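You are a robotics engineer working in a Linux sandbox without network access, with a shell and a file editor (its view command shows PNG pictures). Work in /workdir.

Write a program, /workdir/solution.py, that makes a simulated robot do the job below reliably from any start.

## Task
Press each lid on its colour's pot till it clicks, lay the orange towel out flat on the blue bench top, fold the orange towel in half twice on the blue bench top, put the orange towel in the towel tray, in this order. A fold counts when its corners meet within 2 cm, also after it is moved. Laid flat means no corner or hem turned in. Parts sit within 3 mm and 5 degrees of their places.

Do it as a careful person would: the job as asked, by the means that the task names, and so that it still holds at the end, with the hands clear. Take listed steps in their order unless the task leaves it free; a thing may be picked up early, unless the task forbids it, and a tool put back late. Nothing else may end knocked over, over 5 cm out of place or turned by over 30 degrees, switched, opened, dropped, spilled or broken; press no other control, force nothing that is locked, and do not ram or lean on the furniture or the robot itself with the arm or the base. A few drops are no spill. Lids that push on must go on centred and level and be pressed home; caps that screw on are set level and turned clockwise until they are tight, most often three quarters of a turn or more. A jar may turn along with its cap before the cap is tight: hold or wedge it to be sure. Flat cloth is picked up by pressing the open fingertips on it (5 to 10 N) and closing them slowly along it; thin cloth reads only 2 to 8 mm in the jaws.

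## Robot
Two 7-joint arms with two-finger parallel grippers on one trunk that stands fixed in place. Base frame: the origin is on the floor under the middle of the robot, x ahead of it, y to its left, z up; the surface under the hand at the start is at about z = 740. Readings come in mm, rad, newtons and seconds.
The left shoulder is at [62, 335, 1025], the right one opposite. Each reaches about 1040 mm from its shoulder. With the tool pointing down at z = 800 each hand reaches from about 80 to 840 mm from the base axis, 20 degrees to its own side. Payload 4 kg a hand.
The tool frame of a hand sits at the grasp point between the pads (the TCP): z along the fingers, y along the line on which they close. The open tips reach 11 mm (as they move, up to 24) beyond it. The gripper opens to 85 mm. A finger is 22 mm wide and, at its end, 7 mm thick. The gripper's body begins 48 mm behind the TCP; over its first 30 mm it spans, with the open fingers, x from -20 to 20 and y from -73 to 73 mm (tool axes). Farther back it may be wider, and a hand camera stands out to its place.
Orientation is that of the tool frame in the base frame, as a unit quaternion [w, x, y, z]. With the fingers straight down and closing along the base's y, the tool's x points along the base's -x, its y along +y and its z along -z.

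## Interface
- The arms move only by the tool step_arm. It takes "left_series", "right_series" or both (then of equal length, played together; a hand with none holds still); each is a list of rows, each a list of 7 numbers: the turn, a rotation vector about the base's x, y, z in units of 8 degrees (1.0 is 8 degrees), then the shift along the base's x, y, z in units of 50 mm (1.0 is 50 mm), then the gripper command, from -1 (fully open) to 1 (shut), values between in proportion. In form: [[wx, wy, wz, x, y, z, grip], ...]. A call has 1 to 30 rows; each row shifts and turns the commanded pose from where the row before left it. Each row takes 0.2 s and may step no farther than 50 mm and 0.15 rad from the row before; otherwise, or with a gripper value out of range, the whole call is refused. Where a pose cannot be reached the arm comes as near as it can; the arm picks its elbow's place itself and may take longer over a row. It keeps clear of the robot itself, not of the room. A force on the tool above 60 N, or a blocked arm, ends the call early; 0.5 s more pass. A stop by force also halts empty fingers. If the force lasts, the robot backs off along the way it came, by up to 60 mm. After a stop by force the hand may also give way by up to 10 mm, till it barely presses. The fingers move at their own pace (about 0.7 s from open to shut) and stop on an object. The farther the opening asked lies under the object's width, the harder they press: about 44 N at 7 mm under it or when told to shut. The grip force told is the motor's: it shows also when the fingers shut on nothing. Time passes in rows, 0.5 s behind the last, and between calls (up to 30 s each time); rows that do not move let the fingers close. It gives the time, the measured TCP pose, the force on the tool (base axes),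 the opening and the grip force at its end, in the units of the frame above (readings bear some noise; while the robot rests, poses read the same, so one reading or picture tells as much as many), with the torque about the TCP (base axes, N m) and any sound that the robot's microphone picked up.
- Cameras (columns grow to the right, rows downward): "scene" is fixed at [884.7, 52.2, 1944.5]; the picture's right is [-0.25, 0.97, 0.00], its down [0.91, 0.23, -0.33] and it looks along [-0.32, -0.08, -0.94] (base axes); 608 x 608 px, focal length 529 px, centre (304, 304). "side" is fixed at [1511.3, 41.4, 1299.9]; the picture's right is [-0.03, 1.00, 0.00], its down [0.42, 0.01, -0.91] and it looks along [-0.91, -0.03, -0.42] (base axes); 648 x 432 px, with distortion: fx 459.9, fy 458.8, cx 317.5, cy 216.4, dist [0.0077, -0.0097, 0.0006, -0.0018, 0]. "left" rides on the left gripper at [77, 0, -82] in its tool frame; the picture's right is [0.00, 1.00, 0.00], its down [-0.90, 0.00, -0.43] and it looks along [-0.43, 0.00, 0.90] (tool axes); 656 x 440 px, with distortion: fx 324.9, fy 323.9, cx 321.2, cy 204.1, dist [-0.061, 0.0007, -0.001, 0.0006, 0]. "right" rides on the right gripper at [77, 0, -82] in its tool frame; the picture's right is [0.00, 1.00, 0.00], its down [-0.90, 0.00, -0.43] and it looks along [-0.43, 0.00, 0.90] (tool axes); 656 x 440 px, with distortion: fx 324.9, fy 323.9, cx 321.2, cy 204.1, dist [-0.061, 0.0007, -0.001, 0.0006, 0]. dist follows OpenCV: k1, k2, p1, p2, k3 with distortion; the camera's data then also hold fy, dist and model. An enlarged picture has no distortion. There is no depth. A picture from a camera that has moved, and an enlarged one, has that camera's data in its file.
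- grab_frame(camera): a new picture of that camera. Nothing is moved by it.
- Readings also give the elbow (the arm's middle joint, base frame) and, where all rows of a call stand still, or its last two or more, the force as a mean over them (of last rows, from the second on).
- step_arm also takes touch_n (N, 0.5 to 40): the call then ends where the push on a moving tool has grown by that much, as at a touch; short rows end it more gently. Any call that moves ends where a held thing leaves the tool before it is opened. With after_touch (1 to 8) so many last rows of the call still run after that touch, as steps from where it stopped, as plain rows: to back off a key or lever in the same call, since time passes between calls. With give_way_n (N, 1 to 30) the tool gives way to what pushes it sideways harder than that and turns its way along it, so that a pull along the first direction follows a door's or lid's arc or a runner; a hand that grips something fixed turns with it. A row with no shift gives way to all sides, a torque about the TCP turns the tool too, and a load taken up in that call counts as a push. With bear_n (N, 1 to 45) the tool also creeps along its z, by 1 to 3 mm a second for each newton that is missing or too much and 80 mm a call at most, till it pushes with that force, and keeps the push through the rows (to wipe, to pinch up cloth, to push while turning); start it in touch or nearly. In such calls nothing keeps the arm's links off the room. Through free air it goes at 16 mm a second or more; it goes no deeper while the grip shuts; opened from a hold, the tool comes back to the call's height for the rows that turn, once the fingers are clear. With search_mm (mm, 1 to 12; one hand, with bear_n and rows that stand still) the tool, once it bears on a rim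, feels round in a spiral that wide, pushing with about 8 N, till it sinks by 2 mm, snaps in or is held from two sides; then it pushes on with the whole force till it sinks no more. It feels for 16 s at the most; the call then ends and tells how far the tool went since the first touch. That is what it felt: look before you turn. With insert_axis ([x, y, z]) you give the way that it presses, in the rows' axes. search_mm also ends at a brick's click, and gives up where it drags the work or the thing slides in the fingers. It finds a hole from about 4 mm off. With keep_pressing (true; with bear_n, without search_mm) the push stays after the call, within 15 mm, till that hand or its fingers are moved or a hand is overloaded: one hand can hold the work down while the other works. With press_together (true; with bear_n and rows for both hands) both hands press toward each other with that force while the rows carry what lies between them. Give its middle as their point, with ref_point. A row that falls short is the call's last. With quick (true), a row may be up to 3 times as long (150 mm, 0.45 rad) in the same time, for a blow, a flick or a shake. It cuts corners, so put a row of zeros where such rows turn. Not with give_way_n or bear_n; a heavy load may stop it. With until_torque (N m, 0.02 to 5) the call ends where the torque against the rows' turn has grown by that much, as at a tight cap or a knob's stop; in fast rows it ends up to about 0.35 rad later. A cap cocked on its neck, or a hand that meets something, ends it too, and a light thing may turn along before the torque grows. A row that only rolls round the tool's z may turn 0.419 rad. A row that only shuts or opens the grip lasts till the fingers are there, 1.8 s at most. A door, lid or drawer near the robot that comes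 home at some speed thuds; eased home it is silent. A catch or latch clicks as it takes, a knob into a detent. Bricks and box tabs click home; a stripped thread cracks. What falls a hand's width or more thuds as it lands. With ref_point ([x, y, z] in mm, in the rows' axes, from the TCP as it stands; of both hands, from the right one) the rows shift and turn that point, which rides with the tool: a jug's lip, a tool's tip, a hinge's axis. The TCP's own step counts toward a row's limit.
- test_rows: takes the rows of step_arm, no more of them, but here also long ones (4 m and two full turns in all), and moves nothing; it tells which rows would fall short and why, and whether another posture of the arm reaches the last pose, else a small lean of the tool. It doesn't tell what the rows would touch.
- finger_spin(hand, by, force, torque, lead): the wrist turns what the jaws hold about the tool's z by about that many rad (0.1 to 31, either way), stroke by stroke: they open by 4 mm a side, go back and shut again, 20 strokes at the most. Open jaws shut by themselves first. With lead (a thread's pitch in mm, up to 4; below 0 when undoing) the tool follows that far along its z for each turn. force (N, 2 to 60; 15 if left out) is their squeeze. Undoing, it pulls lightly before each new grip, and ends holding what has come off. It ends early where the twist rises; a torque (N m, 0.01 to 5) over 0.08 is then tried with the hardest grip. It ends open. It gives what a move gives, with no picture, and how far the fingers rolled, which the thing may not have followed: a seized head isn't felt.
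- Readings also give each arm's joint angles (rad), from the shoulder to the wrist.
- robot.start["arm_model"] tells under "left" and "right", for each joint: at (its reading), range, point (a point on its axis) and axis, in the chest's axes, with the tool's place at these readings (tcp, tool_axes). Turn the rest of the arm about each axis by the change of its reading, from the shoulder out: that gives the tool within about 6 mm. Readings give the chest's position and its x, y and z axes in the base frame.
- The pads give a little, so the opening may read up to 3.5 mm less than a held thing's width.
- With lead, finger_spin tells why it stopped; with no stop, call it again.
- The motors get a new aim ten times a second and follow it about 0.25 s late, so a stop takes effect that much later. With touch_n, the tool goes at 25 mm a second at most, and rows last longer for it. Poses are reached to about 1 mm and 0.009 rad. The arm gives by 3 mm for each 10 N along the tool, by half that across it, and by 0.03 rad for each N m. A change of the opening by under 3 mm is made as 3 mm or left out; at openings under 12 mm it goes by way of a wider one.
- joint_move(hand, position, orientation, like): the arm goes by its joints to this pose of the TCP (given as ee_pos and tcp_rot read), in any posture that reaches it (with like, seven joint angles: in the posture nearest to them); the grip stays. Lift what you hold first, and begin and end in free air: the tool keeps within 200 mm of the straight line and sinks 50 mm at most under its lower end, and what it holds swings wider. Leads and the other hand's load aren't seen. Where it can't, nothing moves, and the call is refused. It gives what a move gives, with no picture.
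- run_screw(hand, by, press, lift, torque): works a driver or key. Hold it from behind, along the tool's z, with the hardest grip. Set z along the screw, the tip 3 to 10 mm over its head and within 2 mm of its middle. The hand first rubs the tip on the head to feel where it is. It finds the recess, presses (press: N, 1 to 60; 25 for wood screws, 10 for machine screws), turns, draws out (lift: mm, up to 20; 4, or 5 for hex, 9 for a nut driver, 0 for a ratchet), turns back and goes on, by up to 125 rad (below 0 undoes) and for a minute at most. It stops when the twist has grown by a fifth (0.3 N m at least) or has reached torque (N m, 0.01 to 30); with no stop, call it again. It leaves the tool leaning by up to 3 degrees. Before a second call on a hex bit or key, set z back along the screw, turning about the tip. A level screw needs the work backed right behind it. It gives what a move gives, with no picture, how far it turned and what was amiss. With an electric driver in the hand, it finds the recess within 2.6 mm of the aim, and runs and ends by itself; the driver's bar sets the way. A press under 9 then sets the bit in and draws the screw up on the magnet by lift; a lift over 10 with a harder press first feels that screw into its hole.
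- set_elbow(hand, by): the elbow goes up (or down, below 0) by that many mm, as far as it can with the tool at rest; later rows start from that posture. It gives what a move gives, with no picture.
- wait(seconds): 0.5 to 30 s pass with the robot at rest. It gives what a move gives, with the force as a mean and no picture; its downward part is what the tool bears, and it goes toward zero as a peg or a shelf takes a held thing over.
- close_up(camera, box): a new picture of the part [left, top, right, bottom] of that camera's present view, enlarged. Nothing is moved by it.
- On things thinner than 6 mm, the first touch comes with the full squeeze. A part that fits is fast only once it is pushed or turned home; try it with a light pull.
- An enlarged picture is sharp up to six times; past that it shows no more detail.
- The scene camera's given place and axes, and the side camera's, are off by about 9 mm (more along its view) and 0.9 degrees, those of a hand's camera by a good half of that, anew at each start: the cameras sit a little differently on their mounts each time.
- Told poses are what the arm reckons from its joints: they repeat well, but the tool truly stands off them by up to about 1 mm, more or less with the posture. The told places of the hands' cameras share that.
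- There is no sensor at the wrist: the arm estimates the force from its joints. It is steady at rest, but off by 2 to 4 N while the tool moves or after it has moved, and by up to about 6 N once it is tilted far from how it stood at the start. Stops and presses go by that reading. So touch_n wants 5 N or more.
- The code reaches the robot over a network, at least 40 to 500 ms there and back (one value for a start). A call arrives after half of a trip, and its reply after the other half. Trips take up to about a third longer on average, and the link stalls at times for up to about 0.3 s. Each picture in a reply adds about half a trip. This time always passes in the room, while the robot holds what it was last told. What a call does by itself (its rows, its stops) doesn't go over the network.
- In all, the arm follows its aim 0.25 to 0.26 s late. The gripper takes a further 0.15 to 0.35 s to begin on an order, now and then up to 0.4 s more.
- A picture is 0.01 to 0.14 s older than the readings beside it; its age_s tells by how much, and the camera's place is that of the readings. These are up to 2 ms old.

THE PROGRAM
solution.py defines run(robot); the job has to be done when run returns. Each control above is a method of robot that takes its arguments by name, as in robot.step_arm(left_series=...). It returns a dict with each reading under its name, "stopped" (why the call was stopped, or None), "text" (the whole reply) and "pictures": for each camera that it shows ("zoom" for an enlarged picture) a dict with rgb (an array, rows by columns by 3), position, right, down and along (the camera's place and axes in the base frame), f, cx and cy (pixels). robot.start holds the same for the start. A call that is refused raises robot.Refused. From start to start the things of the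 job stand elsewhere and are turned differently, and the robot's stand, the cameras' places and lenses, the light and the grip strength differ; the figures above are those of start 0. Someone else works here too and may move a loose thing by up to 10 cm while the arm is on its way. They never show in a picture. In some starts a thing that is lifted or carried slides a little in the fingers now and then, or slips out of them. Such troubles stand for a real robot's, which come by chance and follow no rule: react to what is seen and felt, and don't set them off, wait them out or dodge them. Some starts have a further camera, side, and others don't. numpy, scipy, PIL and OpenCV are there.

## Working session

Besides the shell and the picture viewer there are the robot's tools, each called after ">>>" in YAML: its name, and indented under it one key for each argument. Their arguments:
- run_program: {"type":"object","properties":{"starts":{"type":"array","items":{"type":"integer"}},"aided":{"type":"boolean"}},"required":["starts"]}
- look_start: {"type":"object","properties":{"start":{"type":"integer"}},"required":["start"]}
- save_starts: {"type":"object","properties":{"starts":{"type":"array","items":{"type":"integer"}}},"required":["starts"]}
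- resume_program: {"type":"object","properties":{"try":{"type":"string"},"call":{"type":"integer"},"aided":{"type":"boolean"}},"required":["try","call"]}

Start 0 reads:
time: 0.0
left_ee_pos: [541.7, 43.3, 1081.8]
left_tcp_rot: [0.0, 0.0, 1.0, 0.0]
left_ft_force: [0.0, 0.0, 0.0]
left_torque: [0.0, 0.0, 0.0]
left_gripper_width: 85.0
left_grasp_force: 0.0
left_joint angles: [0.417, 0.646, -0.283, 0.852, 0.169, 1.662, 2.512]
left_elbow: [292.9, 233.2, 1362.1]
right_ee_pos: [496.9, -422.6, 1087.9]
right_tcp_rot: [0.001, 0.0, 1.0, 0.0]
right_ft_force: [0.0, 0.0, 0.0]
right_torque: [0.0, 0.0, 0.0]
right_gripper_width: 85.0
right_grasp_force: 0.1
right_joint angles: [0.482, 0.461, 1.131, 1.361, -0.414, 1.571, -2.538]
right_elbow: [233.9, -249.2, 1399.0]
chest position: [-0.1, 0.0, 1025.0]
chest axes: [[1.0, -0.0002, 0.0], [0.0002, 1.0, 0.0], [0.0, 0.0, 1.0]]
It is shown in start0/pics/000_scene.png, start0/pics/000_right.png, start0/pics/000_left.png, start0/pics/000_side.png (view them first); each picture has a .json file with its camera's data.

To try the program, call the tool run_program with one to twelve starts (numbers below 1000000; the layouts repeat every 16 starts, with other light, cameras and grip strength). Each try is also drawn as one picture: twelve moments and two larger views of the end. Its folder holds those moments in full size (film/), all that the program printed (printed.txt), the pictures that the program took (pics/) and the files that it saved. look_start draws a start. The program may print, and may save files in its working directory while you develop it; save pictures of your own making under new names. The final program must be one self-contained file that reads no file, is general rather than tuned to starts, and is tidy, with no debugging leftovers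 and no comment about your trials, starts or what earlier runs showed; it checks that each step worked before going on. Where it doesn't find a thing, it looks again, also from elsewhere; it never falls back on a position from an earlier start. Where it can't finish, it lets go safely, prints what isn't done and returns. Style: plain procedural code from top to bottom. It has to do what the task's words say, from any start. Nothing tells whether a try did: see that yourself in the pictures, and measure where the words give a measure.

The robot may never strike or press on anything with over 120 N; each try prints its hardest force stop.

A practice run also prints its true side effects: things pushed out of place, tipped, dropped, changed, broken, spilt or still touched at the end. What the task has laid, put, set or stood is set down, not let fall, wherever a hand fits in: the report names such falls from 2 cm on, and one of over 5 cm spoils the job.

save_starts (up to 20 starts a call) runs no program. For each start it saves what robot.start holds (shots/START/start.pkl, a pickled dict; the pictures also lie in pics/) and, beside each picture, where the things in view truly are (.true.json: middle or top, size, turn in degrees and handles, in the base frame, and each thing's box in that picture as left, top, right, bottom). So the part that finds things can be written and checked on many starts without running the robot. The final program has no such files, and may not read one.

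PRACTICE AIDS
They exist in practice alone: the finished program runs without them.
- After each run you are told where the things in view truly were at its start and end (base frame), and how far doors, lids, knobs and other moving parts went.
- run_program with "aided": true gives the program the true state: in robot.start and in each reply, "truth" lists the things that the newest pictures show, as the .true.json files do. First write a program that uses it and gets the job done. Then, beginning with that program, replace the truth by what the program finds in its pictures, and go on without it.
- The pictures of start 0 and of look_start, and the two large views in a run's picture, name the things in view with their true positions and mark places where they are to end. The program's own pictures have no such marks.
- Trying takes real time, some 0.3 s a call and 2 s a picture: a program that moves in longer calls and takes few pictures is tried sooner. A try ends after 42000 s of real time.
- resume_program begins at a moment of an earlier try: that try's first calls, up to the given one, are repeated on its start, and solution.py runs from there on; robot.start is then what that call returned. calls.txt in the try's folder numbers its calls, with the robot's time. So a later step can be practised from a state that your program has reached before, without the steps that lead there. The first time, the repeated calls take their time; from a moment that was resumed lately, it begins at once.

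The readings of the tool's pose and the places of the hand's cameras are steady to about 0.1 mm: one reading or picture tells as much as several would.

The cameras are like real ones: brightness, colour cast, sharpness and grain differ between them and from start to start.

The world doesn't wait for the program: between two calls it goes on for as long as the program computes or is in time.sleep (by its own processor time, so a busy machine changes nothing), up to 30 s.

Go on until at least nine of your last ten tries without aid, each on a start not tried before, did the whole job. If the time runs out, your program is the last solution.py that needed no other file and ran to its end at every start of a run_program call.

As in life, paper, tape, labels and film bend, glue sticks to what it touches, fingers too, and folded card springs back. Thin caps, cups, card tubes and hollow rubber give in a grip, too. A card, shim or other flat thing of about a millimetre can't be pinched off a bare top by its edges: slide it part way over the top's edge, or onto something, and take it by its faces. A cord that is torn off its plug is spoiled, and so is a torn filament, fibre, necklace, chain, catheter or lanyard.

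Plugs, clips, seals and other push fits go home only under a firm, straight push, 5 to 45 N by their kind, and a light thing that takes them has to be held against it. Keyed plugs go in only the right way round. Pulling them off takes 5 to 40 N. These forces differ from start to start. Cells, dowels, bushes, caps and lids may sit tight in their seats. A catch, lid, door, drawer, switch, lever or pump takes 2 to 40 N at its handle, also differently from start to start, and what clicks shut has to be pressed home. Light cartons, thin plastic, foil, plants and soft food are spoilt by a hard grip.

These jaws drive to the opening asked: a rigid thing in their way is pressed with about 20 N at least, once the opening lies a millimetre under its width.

```bash
cd /workdir; ls -laR . | head -50; cat start0/pics/*.json; nproc; python3 -V; python3 -c "import cv2, scipy, numpy; print(cv2.__version__, scipy.__version__, numpy.__version__)"; pip list 2>/dev/null
```

```text
.:
total 16
drwxr-xr-x  4 agent agent 4096 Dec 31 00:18 .
drwxr-xr-x 22 root  root  4096 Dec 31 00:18 ..
drwxr-xr-x  2 agent agent 4096 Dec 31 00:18 pics
drwxr-xr-x  3 agent agent 4096 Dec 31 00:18 start0

./pics:
total 8
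drwxr-xr-x 2 agent agent 4096 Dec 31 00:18 .
drwxr-xr-x 4 agent agent 4096 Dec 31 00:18 ..

./start0:
total 12
drwxr-xr-x 3 agent agent 4096 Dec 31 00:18 .
drwxr-xr-x 4 agent agent 4096 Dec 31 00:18 ..
drwxr-xr-x 2 agent agent 4096 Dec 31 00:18 pics

./start0/pics:
total 1564
drwxr-xr-x 2 agent agent   4096 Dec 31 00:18 .
drwxr-xr-x 3 agent agent   4096 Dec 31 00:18 ..
-rw-r--r-- 1 agent agent    268 Jan  1  1970 000_left.json
-rw-r--r-- 1 agent agent 359917 Jan  1  1970 000_left.png
-rw-r--r-- 1 agent agent    272 Jan  1  1970 000_right.json
-rw-r--r-- 1 agent agent 341296 Jan  1  1970 000_right.png
-rw-r--r-- 1 agent agent    193 Jan  1  1970 000_scene.json
-rw-r--r-- 1 agent agent 470745 Jan  1  1970 000_scene.png
-rw-r--r-- 1 agent agent    275 Jan  1  1970 000_side.json
-rw-r--r-- 1 agent agent 397627 Jan  1  1970 000_side.png
{"position": [464.5, 43.3, 1163.9], "right": [-0.0007, 1.0, 0.0001], "down": [0.9023, 0.0006, 0.4311], "along": [0.4311, 0.0004, -0.9023], "f": 324.9, "cx": 321.2, "cy": 204.1, "fy": 323.9, "dist": [-0.061, 0.0007, -0.001, 0.0006, 0], "model": "radial", "age_s": 0.12}{"position": [420.7, -423.9, 1170.2], "right": [-0.0017, 1.0, -0.0005], "down": [0.9019, 0.0017, 0.4319], "along": [0.4319, 0.0003, -0.9019], "f": 324.9, "cx": 321.2, "cy": 204.1, "fy": 323.9, "dist": [-0.061, 0.0007, -0.001, 0.0006, 0], "model": "radial", "age_s": 0.113}{"position": [884.7, 52.2, 1944.5], "right": [-0.249, 0.9685, 0.0], "down": [0.9133, 0.2348, -0.3328], "along": [-0.3223, -0.0829, -0.943], "f": 528.9, "cx": 304.0, "cy": 304.0, "age_s": 0.116}{"position": [1511.3, 41.4, 1299.9], "right": [-0.0347, 0.9994, 0.0], "down": [0.4201, 0.0146, -0.9074], "along": [-0.9068, -0.0315, -0.4203], "f": 459.9, "cx": 317.5, "cy": 216.4, "fy": 458.8, "dist": [0.0077, -0.0097, 0.0006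, -0.0018, 0], "model": "radial", "age_s": 0.109}2
Python 3.13.15
4.12.0 1.16.1 2.3.5
```

View /workdir/start0/pics/000_scene.png

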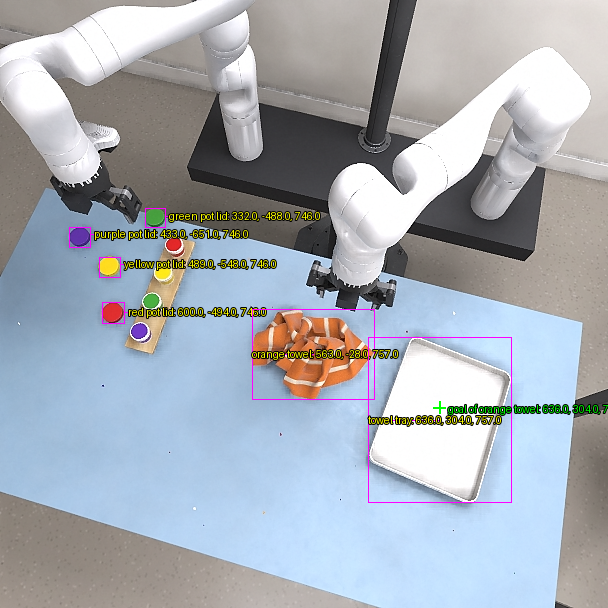

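View /workdir/start0/pics/000_right.png

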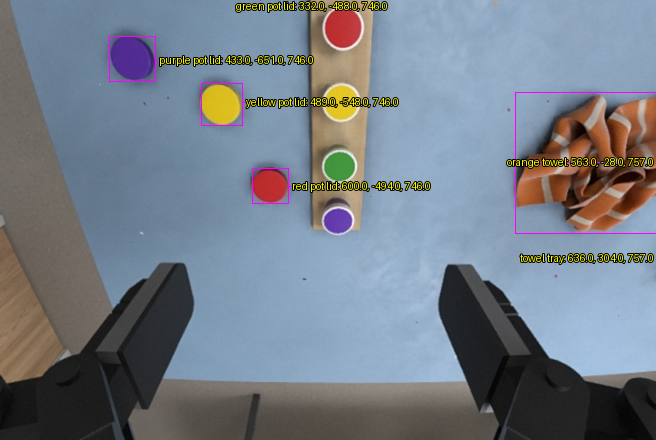

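View /workdir/start0/pics/000_left.png

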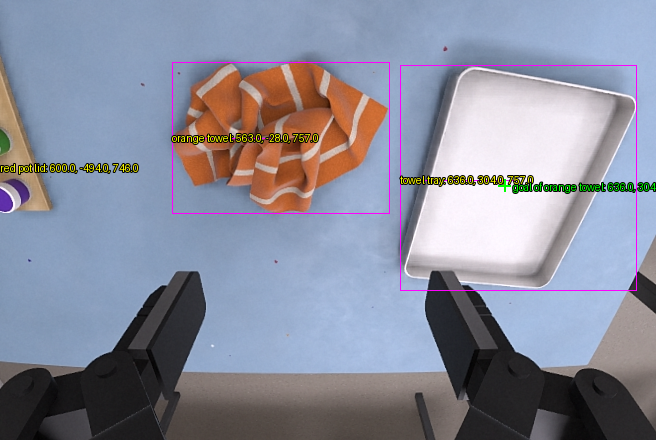

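View /workdir/start0/pics/000_side.png

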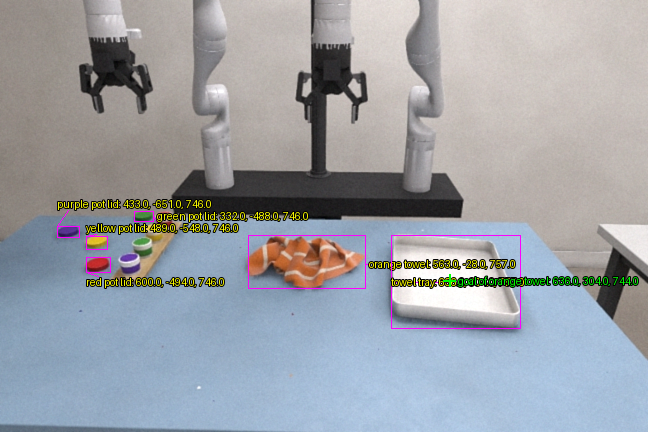

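>>> save_starts:
  starts: [0,1,2,3,4,5,6,7,8,9,10,11,12,13,14,15]

```text
shots/0: start.pkl, pics/000_scene.true.json, pics/000_right.true.json, pics/000_left.true.json, pics/000_side.true.json
shots/1: start.pkl, pics/000_scene.true.json, pics/000_right.true.json, pics/000_left.true.json, pics/000_side.true.json
shots/2: start.pkl, pics/000_scene.true.json, pics/000_right.true.json, pics/000_left.true.json, pics/000_side.true.json
shots/3: start.pkl, pics/000_scene.true.json, pics/000_right.true.json, pics/000_left.true.json, pics/000_side.true.json
shots/4: start.pkl, pics/000_scene.true.json, pics/000_right.true.json, pics/000_left.true.json, pics/000_side.true.json
shots/5: start.pkl, pics/000_scene.true.json, pics/000_right.true.json, pics/000_left.true.json, pics/000_side.true.json
shots/6: start.pkl, pics/000_scene.true.json, pics/000_right.true.json, pics/000_left.true.json, pics/000_side.true.json
shots/7: start.pkl, pics/000_scene.true.json, pics/000_right.true.json, pics/000_left.true.json, pics/000_side.true.json
shots/8: start.pkl, pics/000_scene.true.json, pics/000_right.true.json, pics/000_left.true.json, pics/000_side.true.json
shots/9: start.pkl, pics/000_scene.true.json, pics/000_right.true.json, pics/000_left.true.json, pics/000_side.true.json
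shots/10: start.pkl, pics/000_scene.true.json, pics/000_right.true.json, pics/000_left.true.json, pics/000_side.true.json
shots/11: start.pkl, pics/000_scene.true.json, pics/000_right.true.json, pics/000_left.true.json, pics/000_side.true.json
shots/12: start.pkl, pics/000_scene.true.json, pics/000_right.true.json, pics/000_left.true.json, pics/000_side.true.json
shots/13: start.pkl, pics/000_scene.true.json, pics/000_right.true.json, pics/000_left.true.json, pics/000_side.true.json
shots/14: start.pkl, pics/000_scene.true.json, pics/000_right.true.json, pics/000_left.true.json, pics/000_side.true.json
shots/15: start.pkl, pics/000_scene.true.json, pics/000_right.true.json, pics/000_left.true.json, pics/000_side.true.json
```

```bash
cd /workdir; ls shots/0 shots/0/pics; cat shots/0/pics/000_scene.true.json; echo; python3 -c "
import pickle, numpy as np
s=pickle.load(open('shots/0/start.pkl','rb'))
for k,v in s.items():
    if k=='pictures':
        for c,p in v.items(): print(c,{a:(b.shape if hasattr(b,'shape') and a=='rgb' else b) for a,b in p.items()})
    else: print(k,':',v)
"; free -g; df -h .
python3 - <<'E'
import pickle, numpy as np, cv2
ims=[]
for i in range(16):
    s=pickle.load(open(f'shots/{i}/start.pkl','rb'))
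    im=s['pictures']['scene']['rgb']
    print(i,[(c,p['rgb'].shape,np.round(p['position']),round(p['f'])) for c,p in s['pictures'].items()])
    im=cv2.resize(im,(480,480))[:,:,::-1].copy(); cv2.putText(im,str(i),(10,30),0,1,(0,0,255),2)
    ims.append(im)
import os; os.makedirs('v',exist_ok=True)
cv2.imwrite('v/all.png',np.vstack([np.hstack(ims[r*4:r*4+4]) for r in range(4)]))
E
```

```text
shots/0:
pics
start.pkl

shots/0/pics:
000_left.json
000_left.png
000_left.true.json
000_right.json
000_right.png
000_right.true.json
000_scene.json
000_scene.png
000_scene.true.json
000_side.json
000_side.png
000_side.true.json
{"time_s": 0.0, "things": [{"name": "red pot lid", "centre": [600.0, -494.0, 746.0], "size": [49.0, 49.0, 12.0], "yaw": -144.0, "tilt": 0, "foot_top_z": [740.0, 752.0], "box": [102, 302, 124, 323]}, {"name": "yellow pot lid", "centre": [489.0, -548.0, 746.0], "size": [49.0, 49.0, 12.0], "yaw": -126.0, "tilt": 0, "foot_top_z": [740.0, 752.0], "box": [99, 257, 120, 277]}, {"name": "green pot lid", "centre": [332.0, -488.0, 746.0], "size": [49.0, 49.0, 12.0], "yaw": 11.0, "tilt": 0, "foot_top_z": [740.0, 752.0], "box": [145, 208, 165, 227]}, {"name": "purple pot lid", "centre": [433.0, -651.0, 746.0], "size": [49.0, 49.0, 12.0], "yaw": 5.0, "tilt": 0, "foot_top_z": [740.0, 752.0], "box": [69, 227, 90, 247]}, {"name": "orange towel", "centre": [563.0, -28.0, 757.0], "corners": [[672.0, 23.0, 747.0], [527.0, 131.0, 741.0], [472.0, -66.0, 741.0], [634.0, -135.0, 743.0]], "top_z": 807.0, "own_corners": [[536.0, -58.0, 741.0], [634.0, -135.0, 743.0], [642.0, -44.0, 741.0], [527.0, 131.0, 741.0]], "lies_open": 0.31, "box": [252, 309, 374, 399]}, {"name": "blue bench top", "top": [680.0, -100.0, 740.0], "size": [1380.0, 700.0], "yaw": -90.0}, {"name": "tray", "top":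 [636.0, 304.0, 744.0], "size": [234.0, 294.0], "yaw": -97.0}, {"name": "towel tray", "centre": [636.0, 304.0, 757.0], "size": [240.0, 300.0, 35.0], "yaw": -97.0, "tilt": 0, "foot_top_z": [740.0, 775.0], "box": [368, 337, 511, 502]}]}
stopped : None
text : time: 0.0
left_ee_pos: [541.7, 43.3, 1081.8]
left_tcp_rot: [0.0, 0.0, 1.0, 0.0]
left_ft_force: [0.0, 0.0, 0.0]
left_torque: [0.0, 0.0, 0.0]
left_gripper_width: 85.0
left_grasp_force: 0.0
left_joint angles: [0.417, 0.646, -0.283, 0.852, 0.169, 1.662, 2.512]
left_elbow: [292.9, 233.2, 1362.1]
right_ee_pos: [496.9, -422.6, 1087.9]
right_tcp_rot: [0.001, 0.0, 1.0, 0.0]
right_ft_force: [0.0, 0.0, 0.0]
right_torque: [0.0, 0.0, 0.0]
right_gripper_width: 85.0
right_grasp_force: 0.1
right_joint angles: [0.482, 0.461, 1.131, 1.361, -0.414, 1.571, -2.538]
right_elbow: [233.9, -249.2, 1399.0]
chest position: [-0.1, 0.0, 1025.0]
chest axes: [[1.0, -0.0002, 0.0], [0.0002, 1.0, 0.0], [0.0, 0.0, 1.0]]
time : 0.0
left_ee_pos : [541.7, 43.3, 1081.8]
left_tcp_rot : [0.0, 0.0, 1.0, 0.0]
left_ft_force : [0.0, 0.0, 0.0]
left_torque : [0.0, 0.0, 0.0]
left_gripper_width : 85.0
left_grasp_force : 0.0
left_joint angles : [0.417, 0.646, -0.283, 0.852, 0.169, 1.662, 2.512]
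left_elbow : [292.9, 233.2, 1362.1]
right_ee_pos : [496.9, -422.6, 1087.9]
right_tcp_rot : [0.001, 0.0, 1.0, 0.0]
right_ft_force : [0.0, 0.0, 0.0]
right_torque : [0.0, 0.0, 0.0]
right_gripper_width : 85.0
right_grasp_force : 0.1
right_joint angles : [0.482, 0.461, 1.131, 1.361, -0.414, 1.571, -2.538]
right_elbow : [233.9, -249.2, 1399.0]
chest position : [-0.1, 0.0, 1025.0]
chest axes : [[1.0, -0.0002, 0.0], [0.0002, 1.0, 0.0], [0.0, 0.0, 1.0]]
scene {'position': array([ 884.7,   52.2, 1944.5]), 'right': array([-0.249 ,  0.9685,  0.    ]), 'down': array([ 0.9133,  0.2348, -0.3328]), 'along': array([-0.3223, -0.0829, -0.943 ]), 'f': 528.9, 'cx': 304.0, 'cy': 304.0, 'age_s': 0.116, 'rgb': (608, 608, 3)}
right {'position': array([ 420.7, -423.9, 1170.2]), 'right': array([-1.7e-03,  1.0e+00, -5.0e-04]), 'down': array([0.9019, 0.0017, 0.4319]), 'along': array([ 4.319e-01,  3.000e-04, -9.019e-01]), 'f': 324.9, 'cx': 321.2, 'cy': 204.1, 'fy': 323.9, 'dist': array([-0.061 ,  0.0007, -0.001 ,  0.0006,  0.    ]), 'model': 'radial', 'age_s': 0.113, 'rgb': (440, 656, 3)}
left {'position': array([ 464.5,   43.3, 1163.9]), 'right': array([-7.e-04,  1.e+00,  1.e-04]), 'down': array([9.023e-01, 6.000e-04, 4.311e-01]), 'along': array([ 4.311e-01,  4.000e-04, -9.023e-01]), 'f': 324.9, 'cx': 321.2, 'cy': 204.1, 'fy': 323.9, 'dist': array([-0.061 ,  0.0007, -0.001 ,  0.0006,  0.    ]), 'model': 'radial', 'age_s': 0.12, 'rgb': (440, 656, 3)}
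side {'position': array([1511.3,   41.4, 1299.9]), 'right': array([-0.0347,  0.9994,  0.    ]), 'down': array([ 0.4201,  0.0146, -0.9074]), 'along': array([-0.9068, -0.0315, -0.4203]), 'f': 459.9, 'cx': 317.5, 'cy': 216.4, 'fy': 458.8, 'dist': array([ 0.0077, -0.0097,  0.0006, -0.0018,  0.    ]), 'model': 'radial', 'age_s': 0.109, 'rgb': (432, 648, 3)}
arm_model : {'left': {'at': [0.41783, 0.64647, -0.28205, 0.85102, 0.16947, 1.6619, 2.51223], 'range': [[-3.05433, 3.05433], [-2.19911, 2.19911], [-3.05433, 3.05433], [0.03491, 2.53073], [-3.05433, 3.05433], [-2.04204, 2.04204], [-3.05433, 3.05433]], 'point': [[60.0, 330.0, -128.4], [62.2, 334.9, 0.0], [180.6, 289.3, 167.9], [292.6, 232.9, 336.9], [456.6, 105.6, 357.0], [541.8, 43.4, 366.6], [541.7, 43.3, 199.2]], 'axis': [[0.0, 0.0, -1.0], [0.4058, 0.914, 0.0], [0.5506, -0.2444, 0.7982], [0.5928, 0.7877, -0.1677], [0.8049, -0.5864, 0.0911], [0.5888, 0.8083, 0.0003], [0.0002, 0.0002, -1.0]], 'slides': [False, False, False, False, False, False, False], 'tcp': [541.8, 43.3, 57.1], 'tool_axes': [[-1.0, 0.0002, -0.0002], [0.0002, 1.0, 0.0002], [0.0002, 0.0002, -1.0]]}, 'right': {'at': [0.48241, 0.46024, 1.1308, 1.36048, -0.41364, 1.57149, -2.53719], 'range': [[-3.05433, 3.05433], [-2.19911, 2.19911], [-3.05433, 3.05433], [0.03491, 2.53073], [-3.05433, 3.05433], [-2.04204, 2.04204], [-3.05433, 3.05433]], 'point': [[60.0, -330.0, -128.4], [62.5, -334.8, 0.0], [148.2, -297.1, 188.5], [234.3, -248.9, 374.4], [409.2, -362.4, 372.3], [496.5, -422.4, 372.5], [496.8, -422.4, 205.0]], 'axis': [[0.0, 0.0, 1.0], [-0.4639, 0.8859, 0.0], [-0.3935, -0.2061, -0.896], [0.5205, 0.7534, -0.4019], [-0.8232, 0.5677, -0.002], [0.5677, 0.8232, 0.0002], [-0.0012, 0.0006, 1.0]], 'slides': [False, False, False, False, False, False, False], 'tcp': [497.0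, -422.5, 63.0], 'tool_axes': [[-1.0, -0.0007, -0.0012], [-0.0007, 1.0, -0.0006], [0.0012, -0.0006, -1.0]]}}
               total        used        free      shared  buff/cache   available
Mem:               3           0           3           0           0           3
Swap:              0           0           0
Filesystem      Size  Used Avail Use% Mounted on
/dev/vda        252G  1.4G   80G   2% /
0 [('scene', (608, 608, 3), array([ 885.,   52., 1944.]), 529), ('right', (440, 656, 3), array([ 421., -424., 1170.]), 325), ('left', (440, 656, 3), array([ 464.,   43., 1164.]), 325), ('side', (432, 648, 3), array([1511.,   41., 1300.]), 460)]
1 [('scene', (608, 608, 3), array([ 767.,  297., 1948.]), 467), ('right', (440, 656, 3), array([ 425., -206., 1122.]), 325), ('left', (440, 656, 3), array([ 421.,  218., 1112.]), 325), ('side', (432, 648, 3), array([ 714., 1057., 1312.]), 500)]
2 [('scene', (608, 608, 3), array([ 765.,  135., 1977.]), 548), ('right', (440, 656, 3), array([ 436., -185., 1098.]), 325), ('left', (440, 656, 3), array([ 335.,  203., 1176.]), 325), ('side', (432, 648, 3), array([ 648., 1068., 1280.]), 507)]
3 [('scene', (608, 608, 3), array([ 118.,   39., 1959.]), 536), ('right', (440, 656, 3), array([ 427., -205., 1129.]), 325), ('left', (440, 656, 3), array([ 418.,  224., 1101.]), 325), ('side', (432, 648, 3), array([1006.,  905., 1244.]), 527)]
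4 [('scene', (608, 608, 3), array([ 761., -324., 2244.]), 755), ('right', (440, 656, 3), array([ 348., -181., 1174.]), 325), ('left', (440, 656, 3), array([ 449.,  135., 1105.]), 325), ('side', (432, 648, 3), array([ 223., 1003., 1323.]), 487)]
5 [('scene', (608, 608, 3), array([ 898., -293., 2228.]), 670), ('right', (440, 656, 3), array([ 344., -342., 1169.]), 325), ('left', (440, 656, 3), array([ 370.,  110., 1166.]), 325), ('side', (432, 648, 3), array([1306., -612., 1290.]), 501)]
6 [('scene', (608, 608, 3), array([ 659., -316., 1900.]), 515), ('right', (440, 656, 3), array([ 402., -254., 1139.]), 325), ('left', (440, 656, 3), array([ 446.,  147., 1109.]), 325), ('side', (432, 648, 3), array([1425.,  438., 1279.]), 484)]
7 [('scene', (608, 608, 3), array([ 839., -349., 2259.]), 691), ('right', (440, 656, 3), array([ 408., -243., 1089.]), 325), ('left', (440, 656, 3), array([ 365.,  125., 1119.]), 325), ('side', (432, 648, 3), array([1535.,  306., 1280.]), 463)]
8 [('scene', (608, 608, 3), array([ 705., -202., 2277.]), 608), ('right', (440, 656, 3), array([ 363., -318., 1158.]), 325), ('left', (440, 656, 3), array([ 299.,   15., 1118.]), 325), ('side', (432, 648, 3), array([1032.,  690., 1325.]), 477)]
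9 [('scene', (608, 608, 3), array([ 795.,    4., 1915.]), 452), ('right', (440, 656, 3), array([ 352., -336., 1174.]), 325), ('left', (440, 656, 3), array([ 450.,  133., 1109.]), 325), ('side', (432, 648, 3), array([1191., -770., 1330.]), 498)]
10 [('scene', (608, 608, 3), array([ 677., -193., 1982.]), 467), ('right', (440, 656, 3), array([ 429., -365., 1133.]), 325), ('left', (440, 656, 3), array([ 461.,   78., 1096.]), 325), ('side', (432, 648, 3), array([1572.,  352., 1174.]), 500)]
11 [('scene', (608, 608, 3), array([ 746.,  -23., 1979.]), 425), ('right', (440, 656, 3), array([ 441., -375., 1092.]), 325), ('left', (440, 656, 3), array([ 365.,  128., 1158.]), 325), ('side', (432, 648, 3), array([1500.,  268., 1195.]), 465)]
12 [('scene', (608, 608, 3), array([ 606., -448., 1951.]), 531), ('right', (440, 656, 3), array([ 416., -308., 1092.]), 325), ('left', (440, 656, 3), array([ 370.,  106., 1138.]), 325), ('side', (432, 648, 3), array([1196., -884., 1313.]), 553)]
13 [('scene', (608, 608, 3), array([ 562.,   80., 1983.]), 494), ('right', (440, 656, 3), array([ 348., -340., 1154.]), 325), ('left', (440, 656, 3), array([ 377.,   76., 1108.]), 325), ('side', (432, 648, 3), array([  995., -1101.,  1221.]), 551)]
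14 [('scene', (608, 608, 3), array([ 453.,  145., 1977.]), 544), ('right', (440, 656, 3), array([ 417., -386., 1092.]), 325), ('left', (440, 656, 3), array([ 298.,   26., 1091.]), 325), ('side', (432, 648, 3), array([1380.,  424., 1166.]), 508)]
15 [('scene', (608, 608, 3), array([ 870.,  -83., 1923.]), 440), ('right', (440, 656, 3), array([ 410., -336., 1110.]), 325), ('left', (440, 656, 3), array([ 440.,  169., 1105.]), 325), ('side', (432, 648, 3), array([1368., -627., 1265.]), 474)]
```

View /workdir/v/all.png

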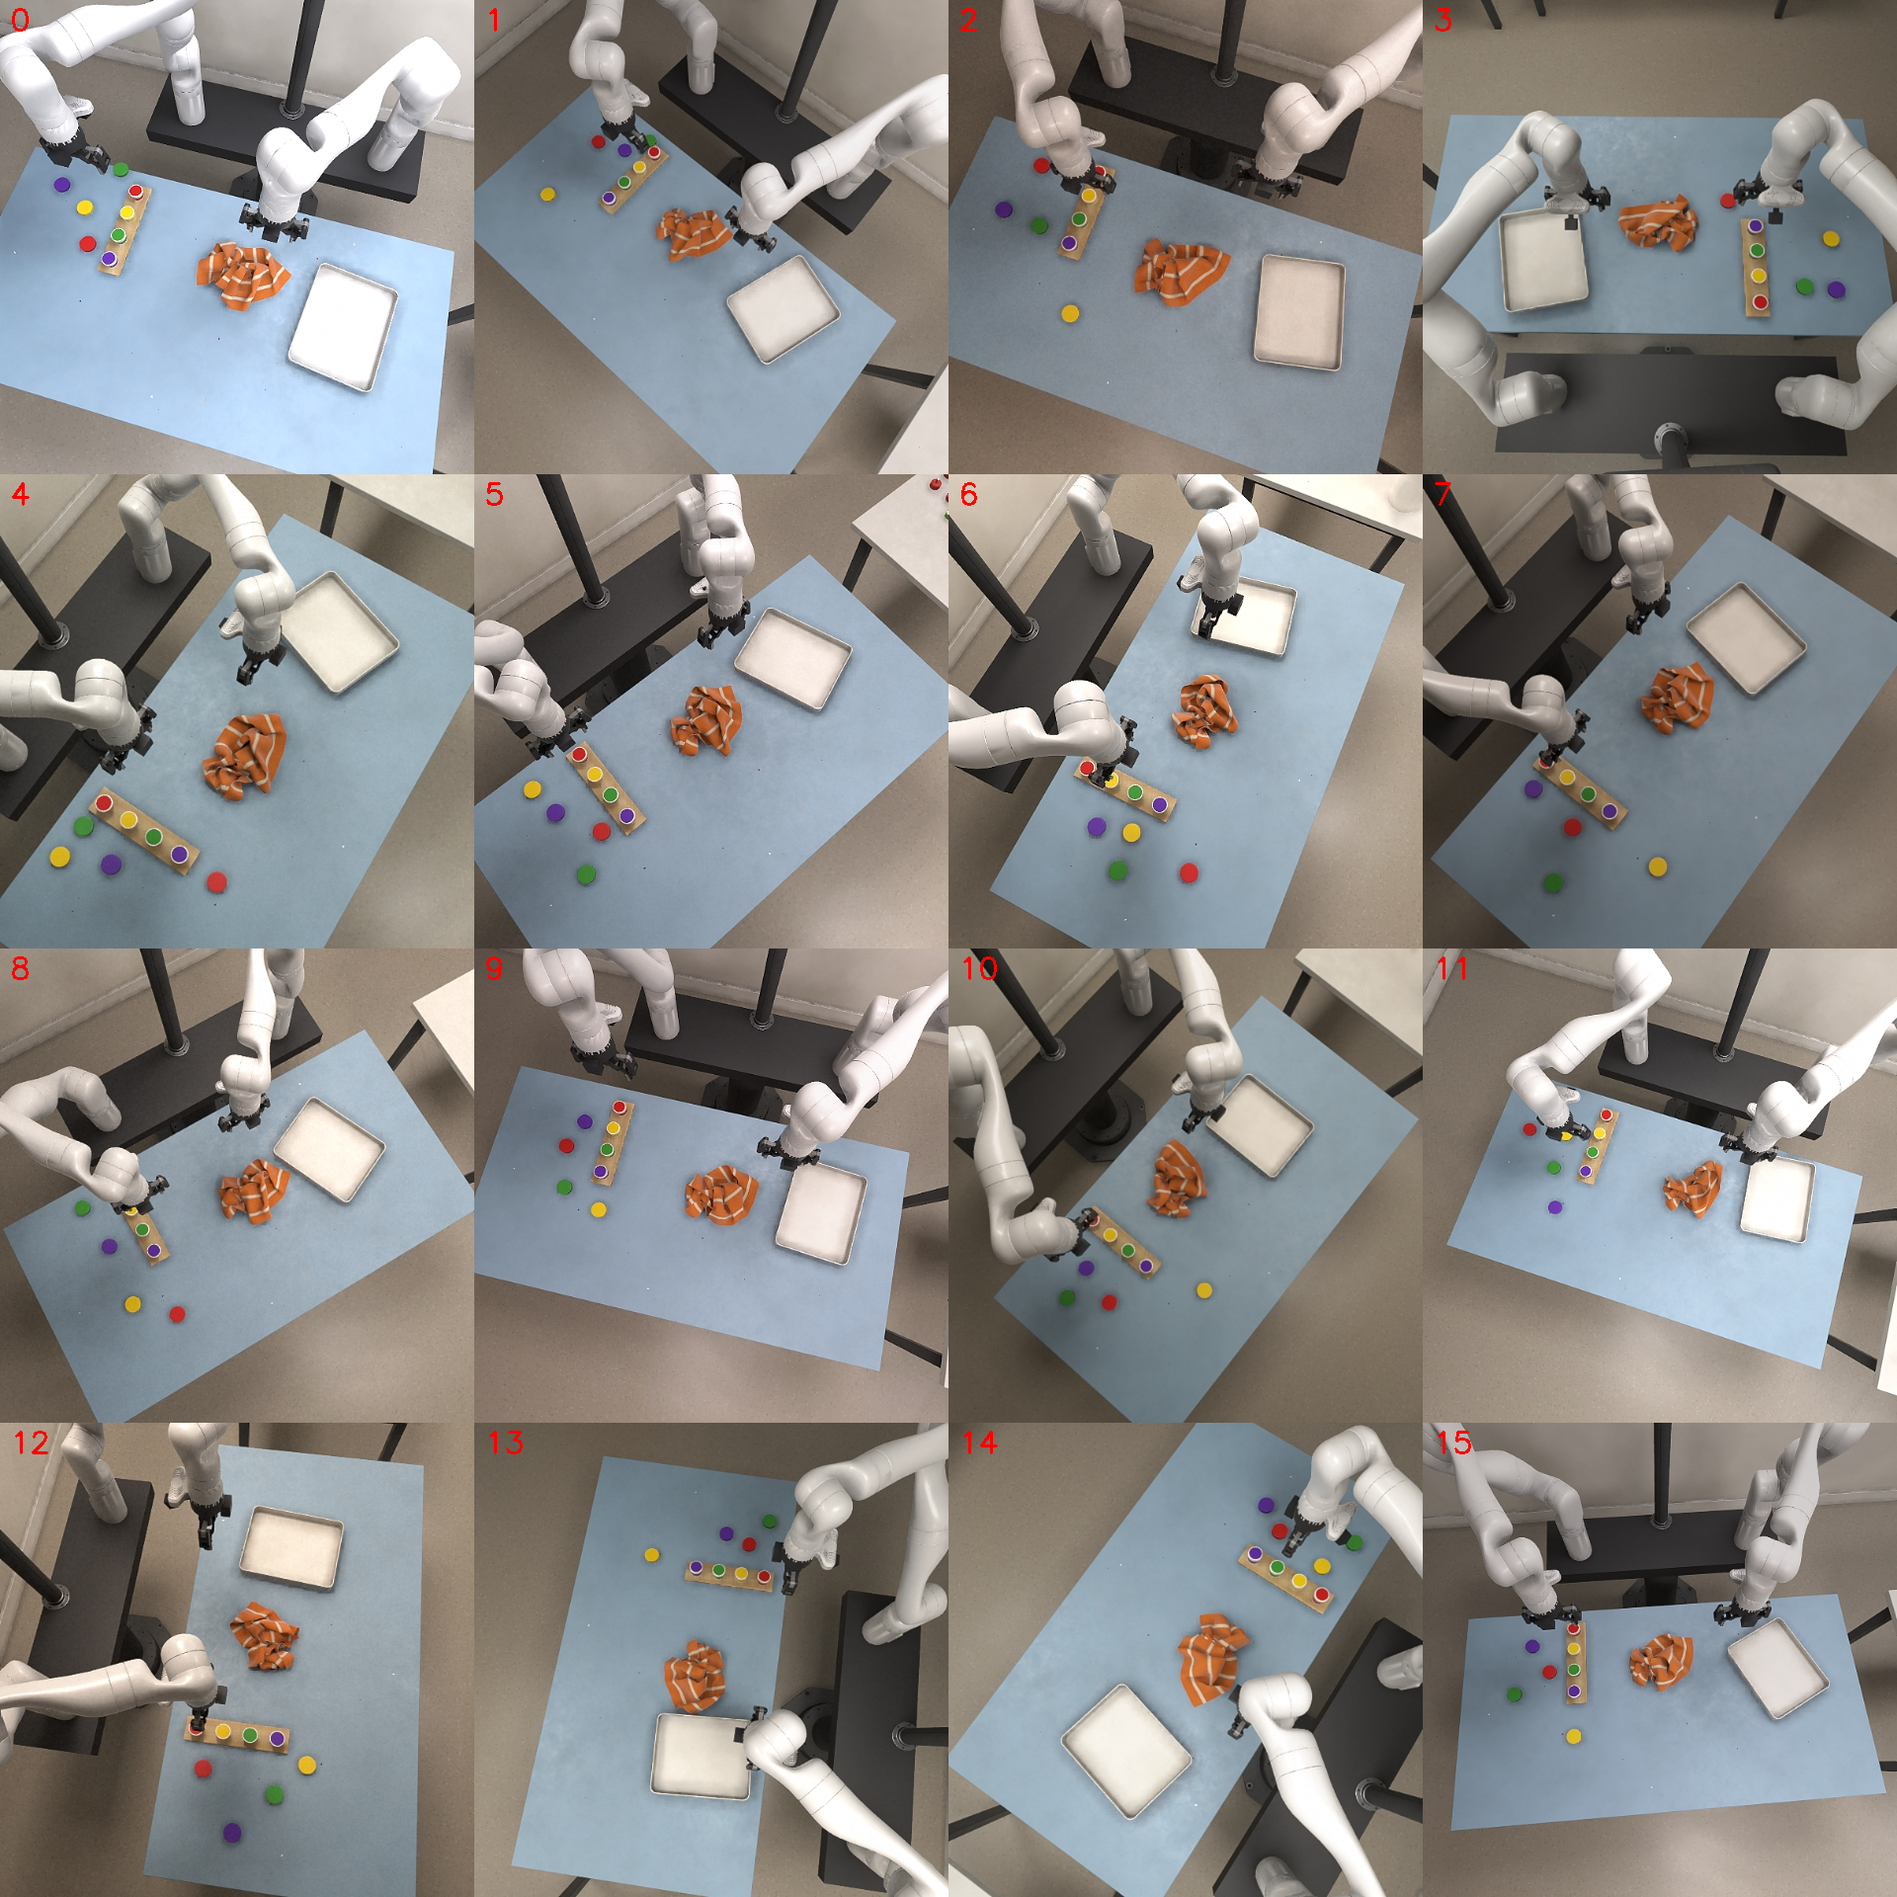

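```bash
cd /workdir; python3 - <<'E'
import json,glob
for i in range(16):
    th={}
    for f in glob.glob(f'shots/{i}/pics/*.true.json'):
        for t in json.load(open(f))['things']: th[t['name']]=t
    print('---',i, [k for k in th if k not in ('orange towel','blue bench top','tray','towel tray') and 'lid' not in k])
    print('  lids',[(k[0],t['centre'],t['size']) for k,t in th.items() if 'lid' in k])
    t=th['orange towel']; print('  towel',t['centre'],t['own_corners'],t['top_z'],t['lies_open'])
    print('  bench',th['blue bench top'],'\n  tray',th['towel tray']['centre'],th['towel tray']['size'],th['towel tray']['yaw'])
E
python3 - <<'E'
import pickle, numpy as np, cv2
ims=[]
for i in range(16):
    s=pickle.load(open(f'/workdir/shots/{i}/start.pkl','rb'))
    im=s['pictures']['left']['rgb']
    im=im[:,:,::-1].copy(); cv2.putText(im,str(i),(10,30),0,1,(0,0,255),2)
    ims.append(im[:330])
cv2.imwrite('/workdir/v/all.png',np.vstack([np.hstack(ims[r*3:r*3+3]) for r in range(5)]))
E
```

```text
--- 0 []
  lids [('r', [600.0, -494.0, 746.0], [49.0, 49.0, 12.0]), ('y', [489.0, -548.0, 746.0], [49.0, 49.0, 12.0]), ('g', [332.0, -488.0, 746.0], [49.0, 49.0, 12.0]), ('p', [433.0, -651.0, 746.0], [49.0, 49.0, 12.0])]
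  towel [563.0, -28.0, 757.0] [[536.0, -58.0, 741.0], [634.0, -135.0, 743.0], [642.0, -44.0, 741.0], [527.0, 131.0, 741.0]] 807.0 0.31
  bench {'name': 'blue bench top', 'top': [680.0, -100.0, 740.0], 'size': [1380.0, 700.0], 'yaw': -90.0} 
  tray [636.0, 304.0, 757.0] [240.0, 300.0, 35.0] -97.0
--- 1 []
  lids [('r', [498.0, -451.0, 746.0], [49.0, 49.0, 12.0]), ('y', [761.0, -437.0, 746.0], [49.0, 49.0, 12.0]), ('g', [372.0, -310.0, 746.0], [49.0, 49.0, 12.0]), ('p', [460.0, -354.0, 746.0], [49.0, 49.0, 12.0])]
  towel [543.0, 25.0, 758.0] [[528.0, -24.0, 741.0], [603.0, -65.0, 762.0], [643.0, 60.0, 741.0], [446.0, 154.0, 741.0]] 797.0 0.26
  bench {'name': 'blue bench top', 'top': [680.0, 50.0, 740.0], 'size': [1380.0, 700.0], 'yaw': -90.0} 
  tray [537.0, 434.0, 757.0] [240.0, 300.0, 35.0] -109.0
--- 2 []
  lids [('r', [431.0, -436.0, 746.0], [49.0, 49.0, 12.0]), ('y', [819.0, -179.0, 746.0], [49.0, 49.0, 12.0]), ('g', [610.0, -366.0, 746.0], [49.0, 49.0, 12.0]), ('p', [599.0, -488.0, 746.0], [49.0, 49.0, 12.0])]
  towel [607.0, 52.0, 758.0] [[592.0, 24.0, 741.0], [704.0, -25.0, 754.0], [681.0, 62.0, 744.0], [508.0, 205.0, 741.0]] 798.0 0.3Traceback (most recent call last):
  File "<stdin>", line 9, in <module>
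KeyError: 'towel tray'
```

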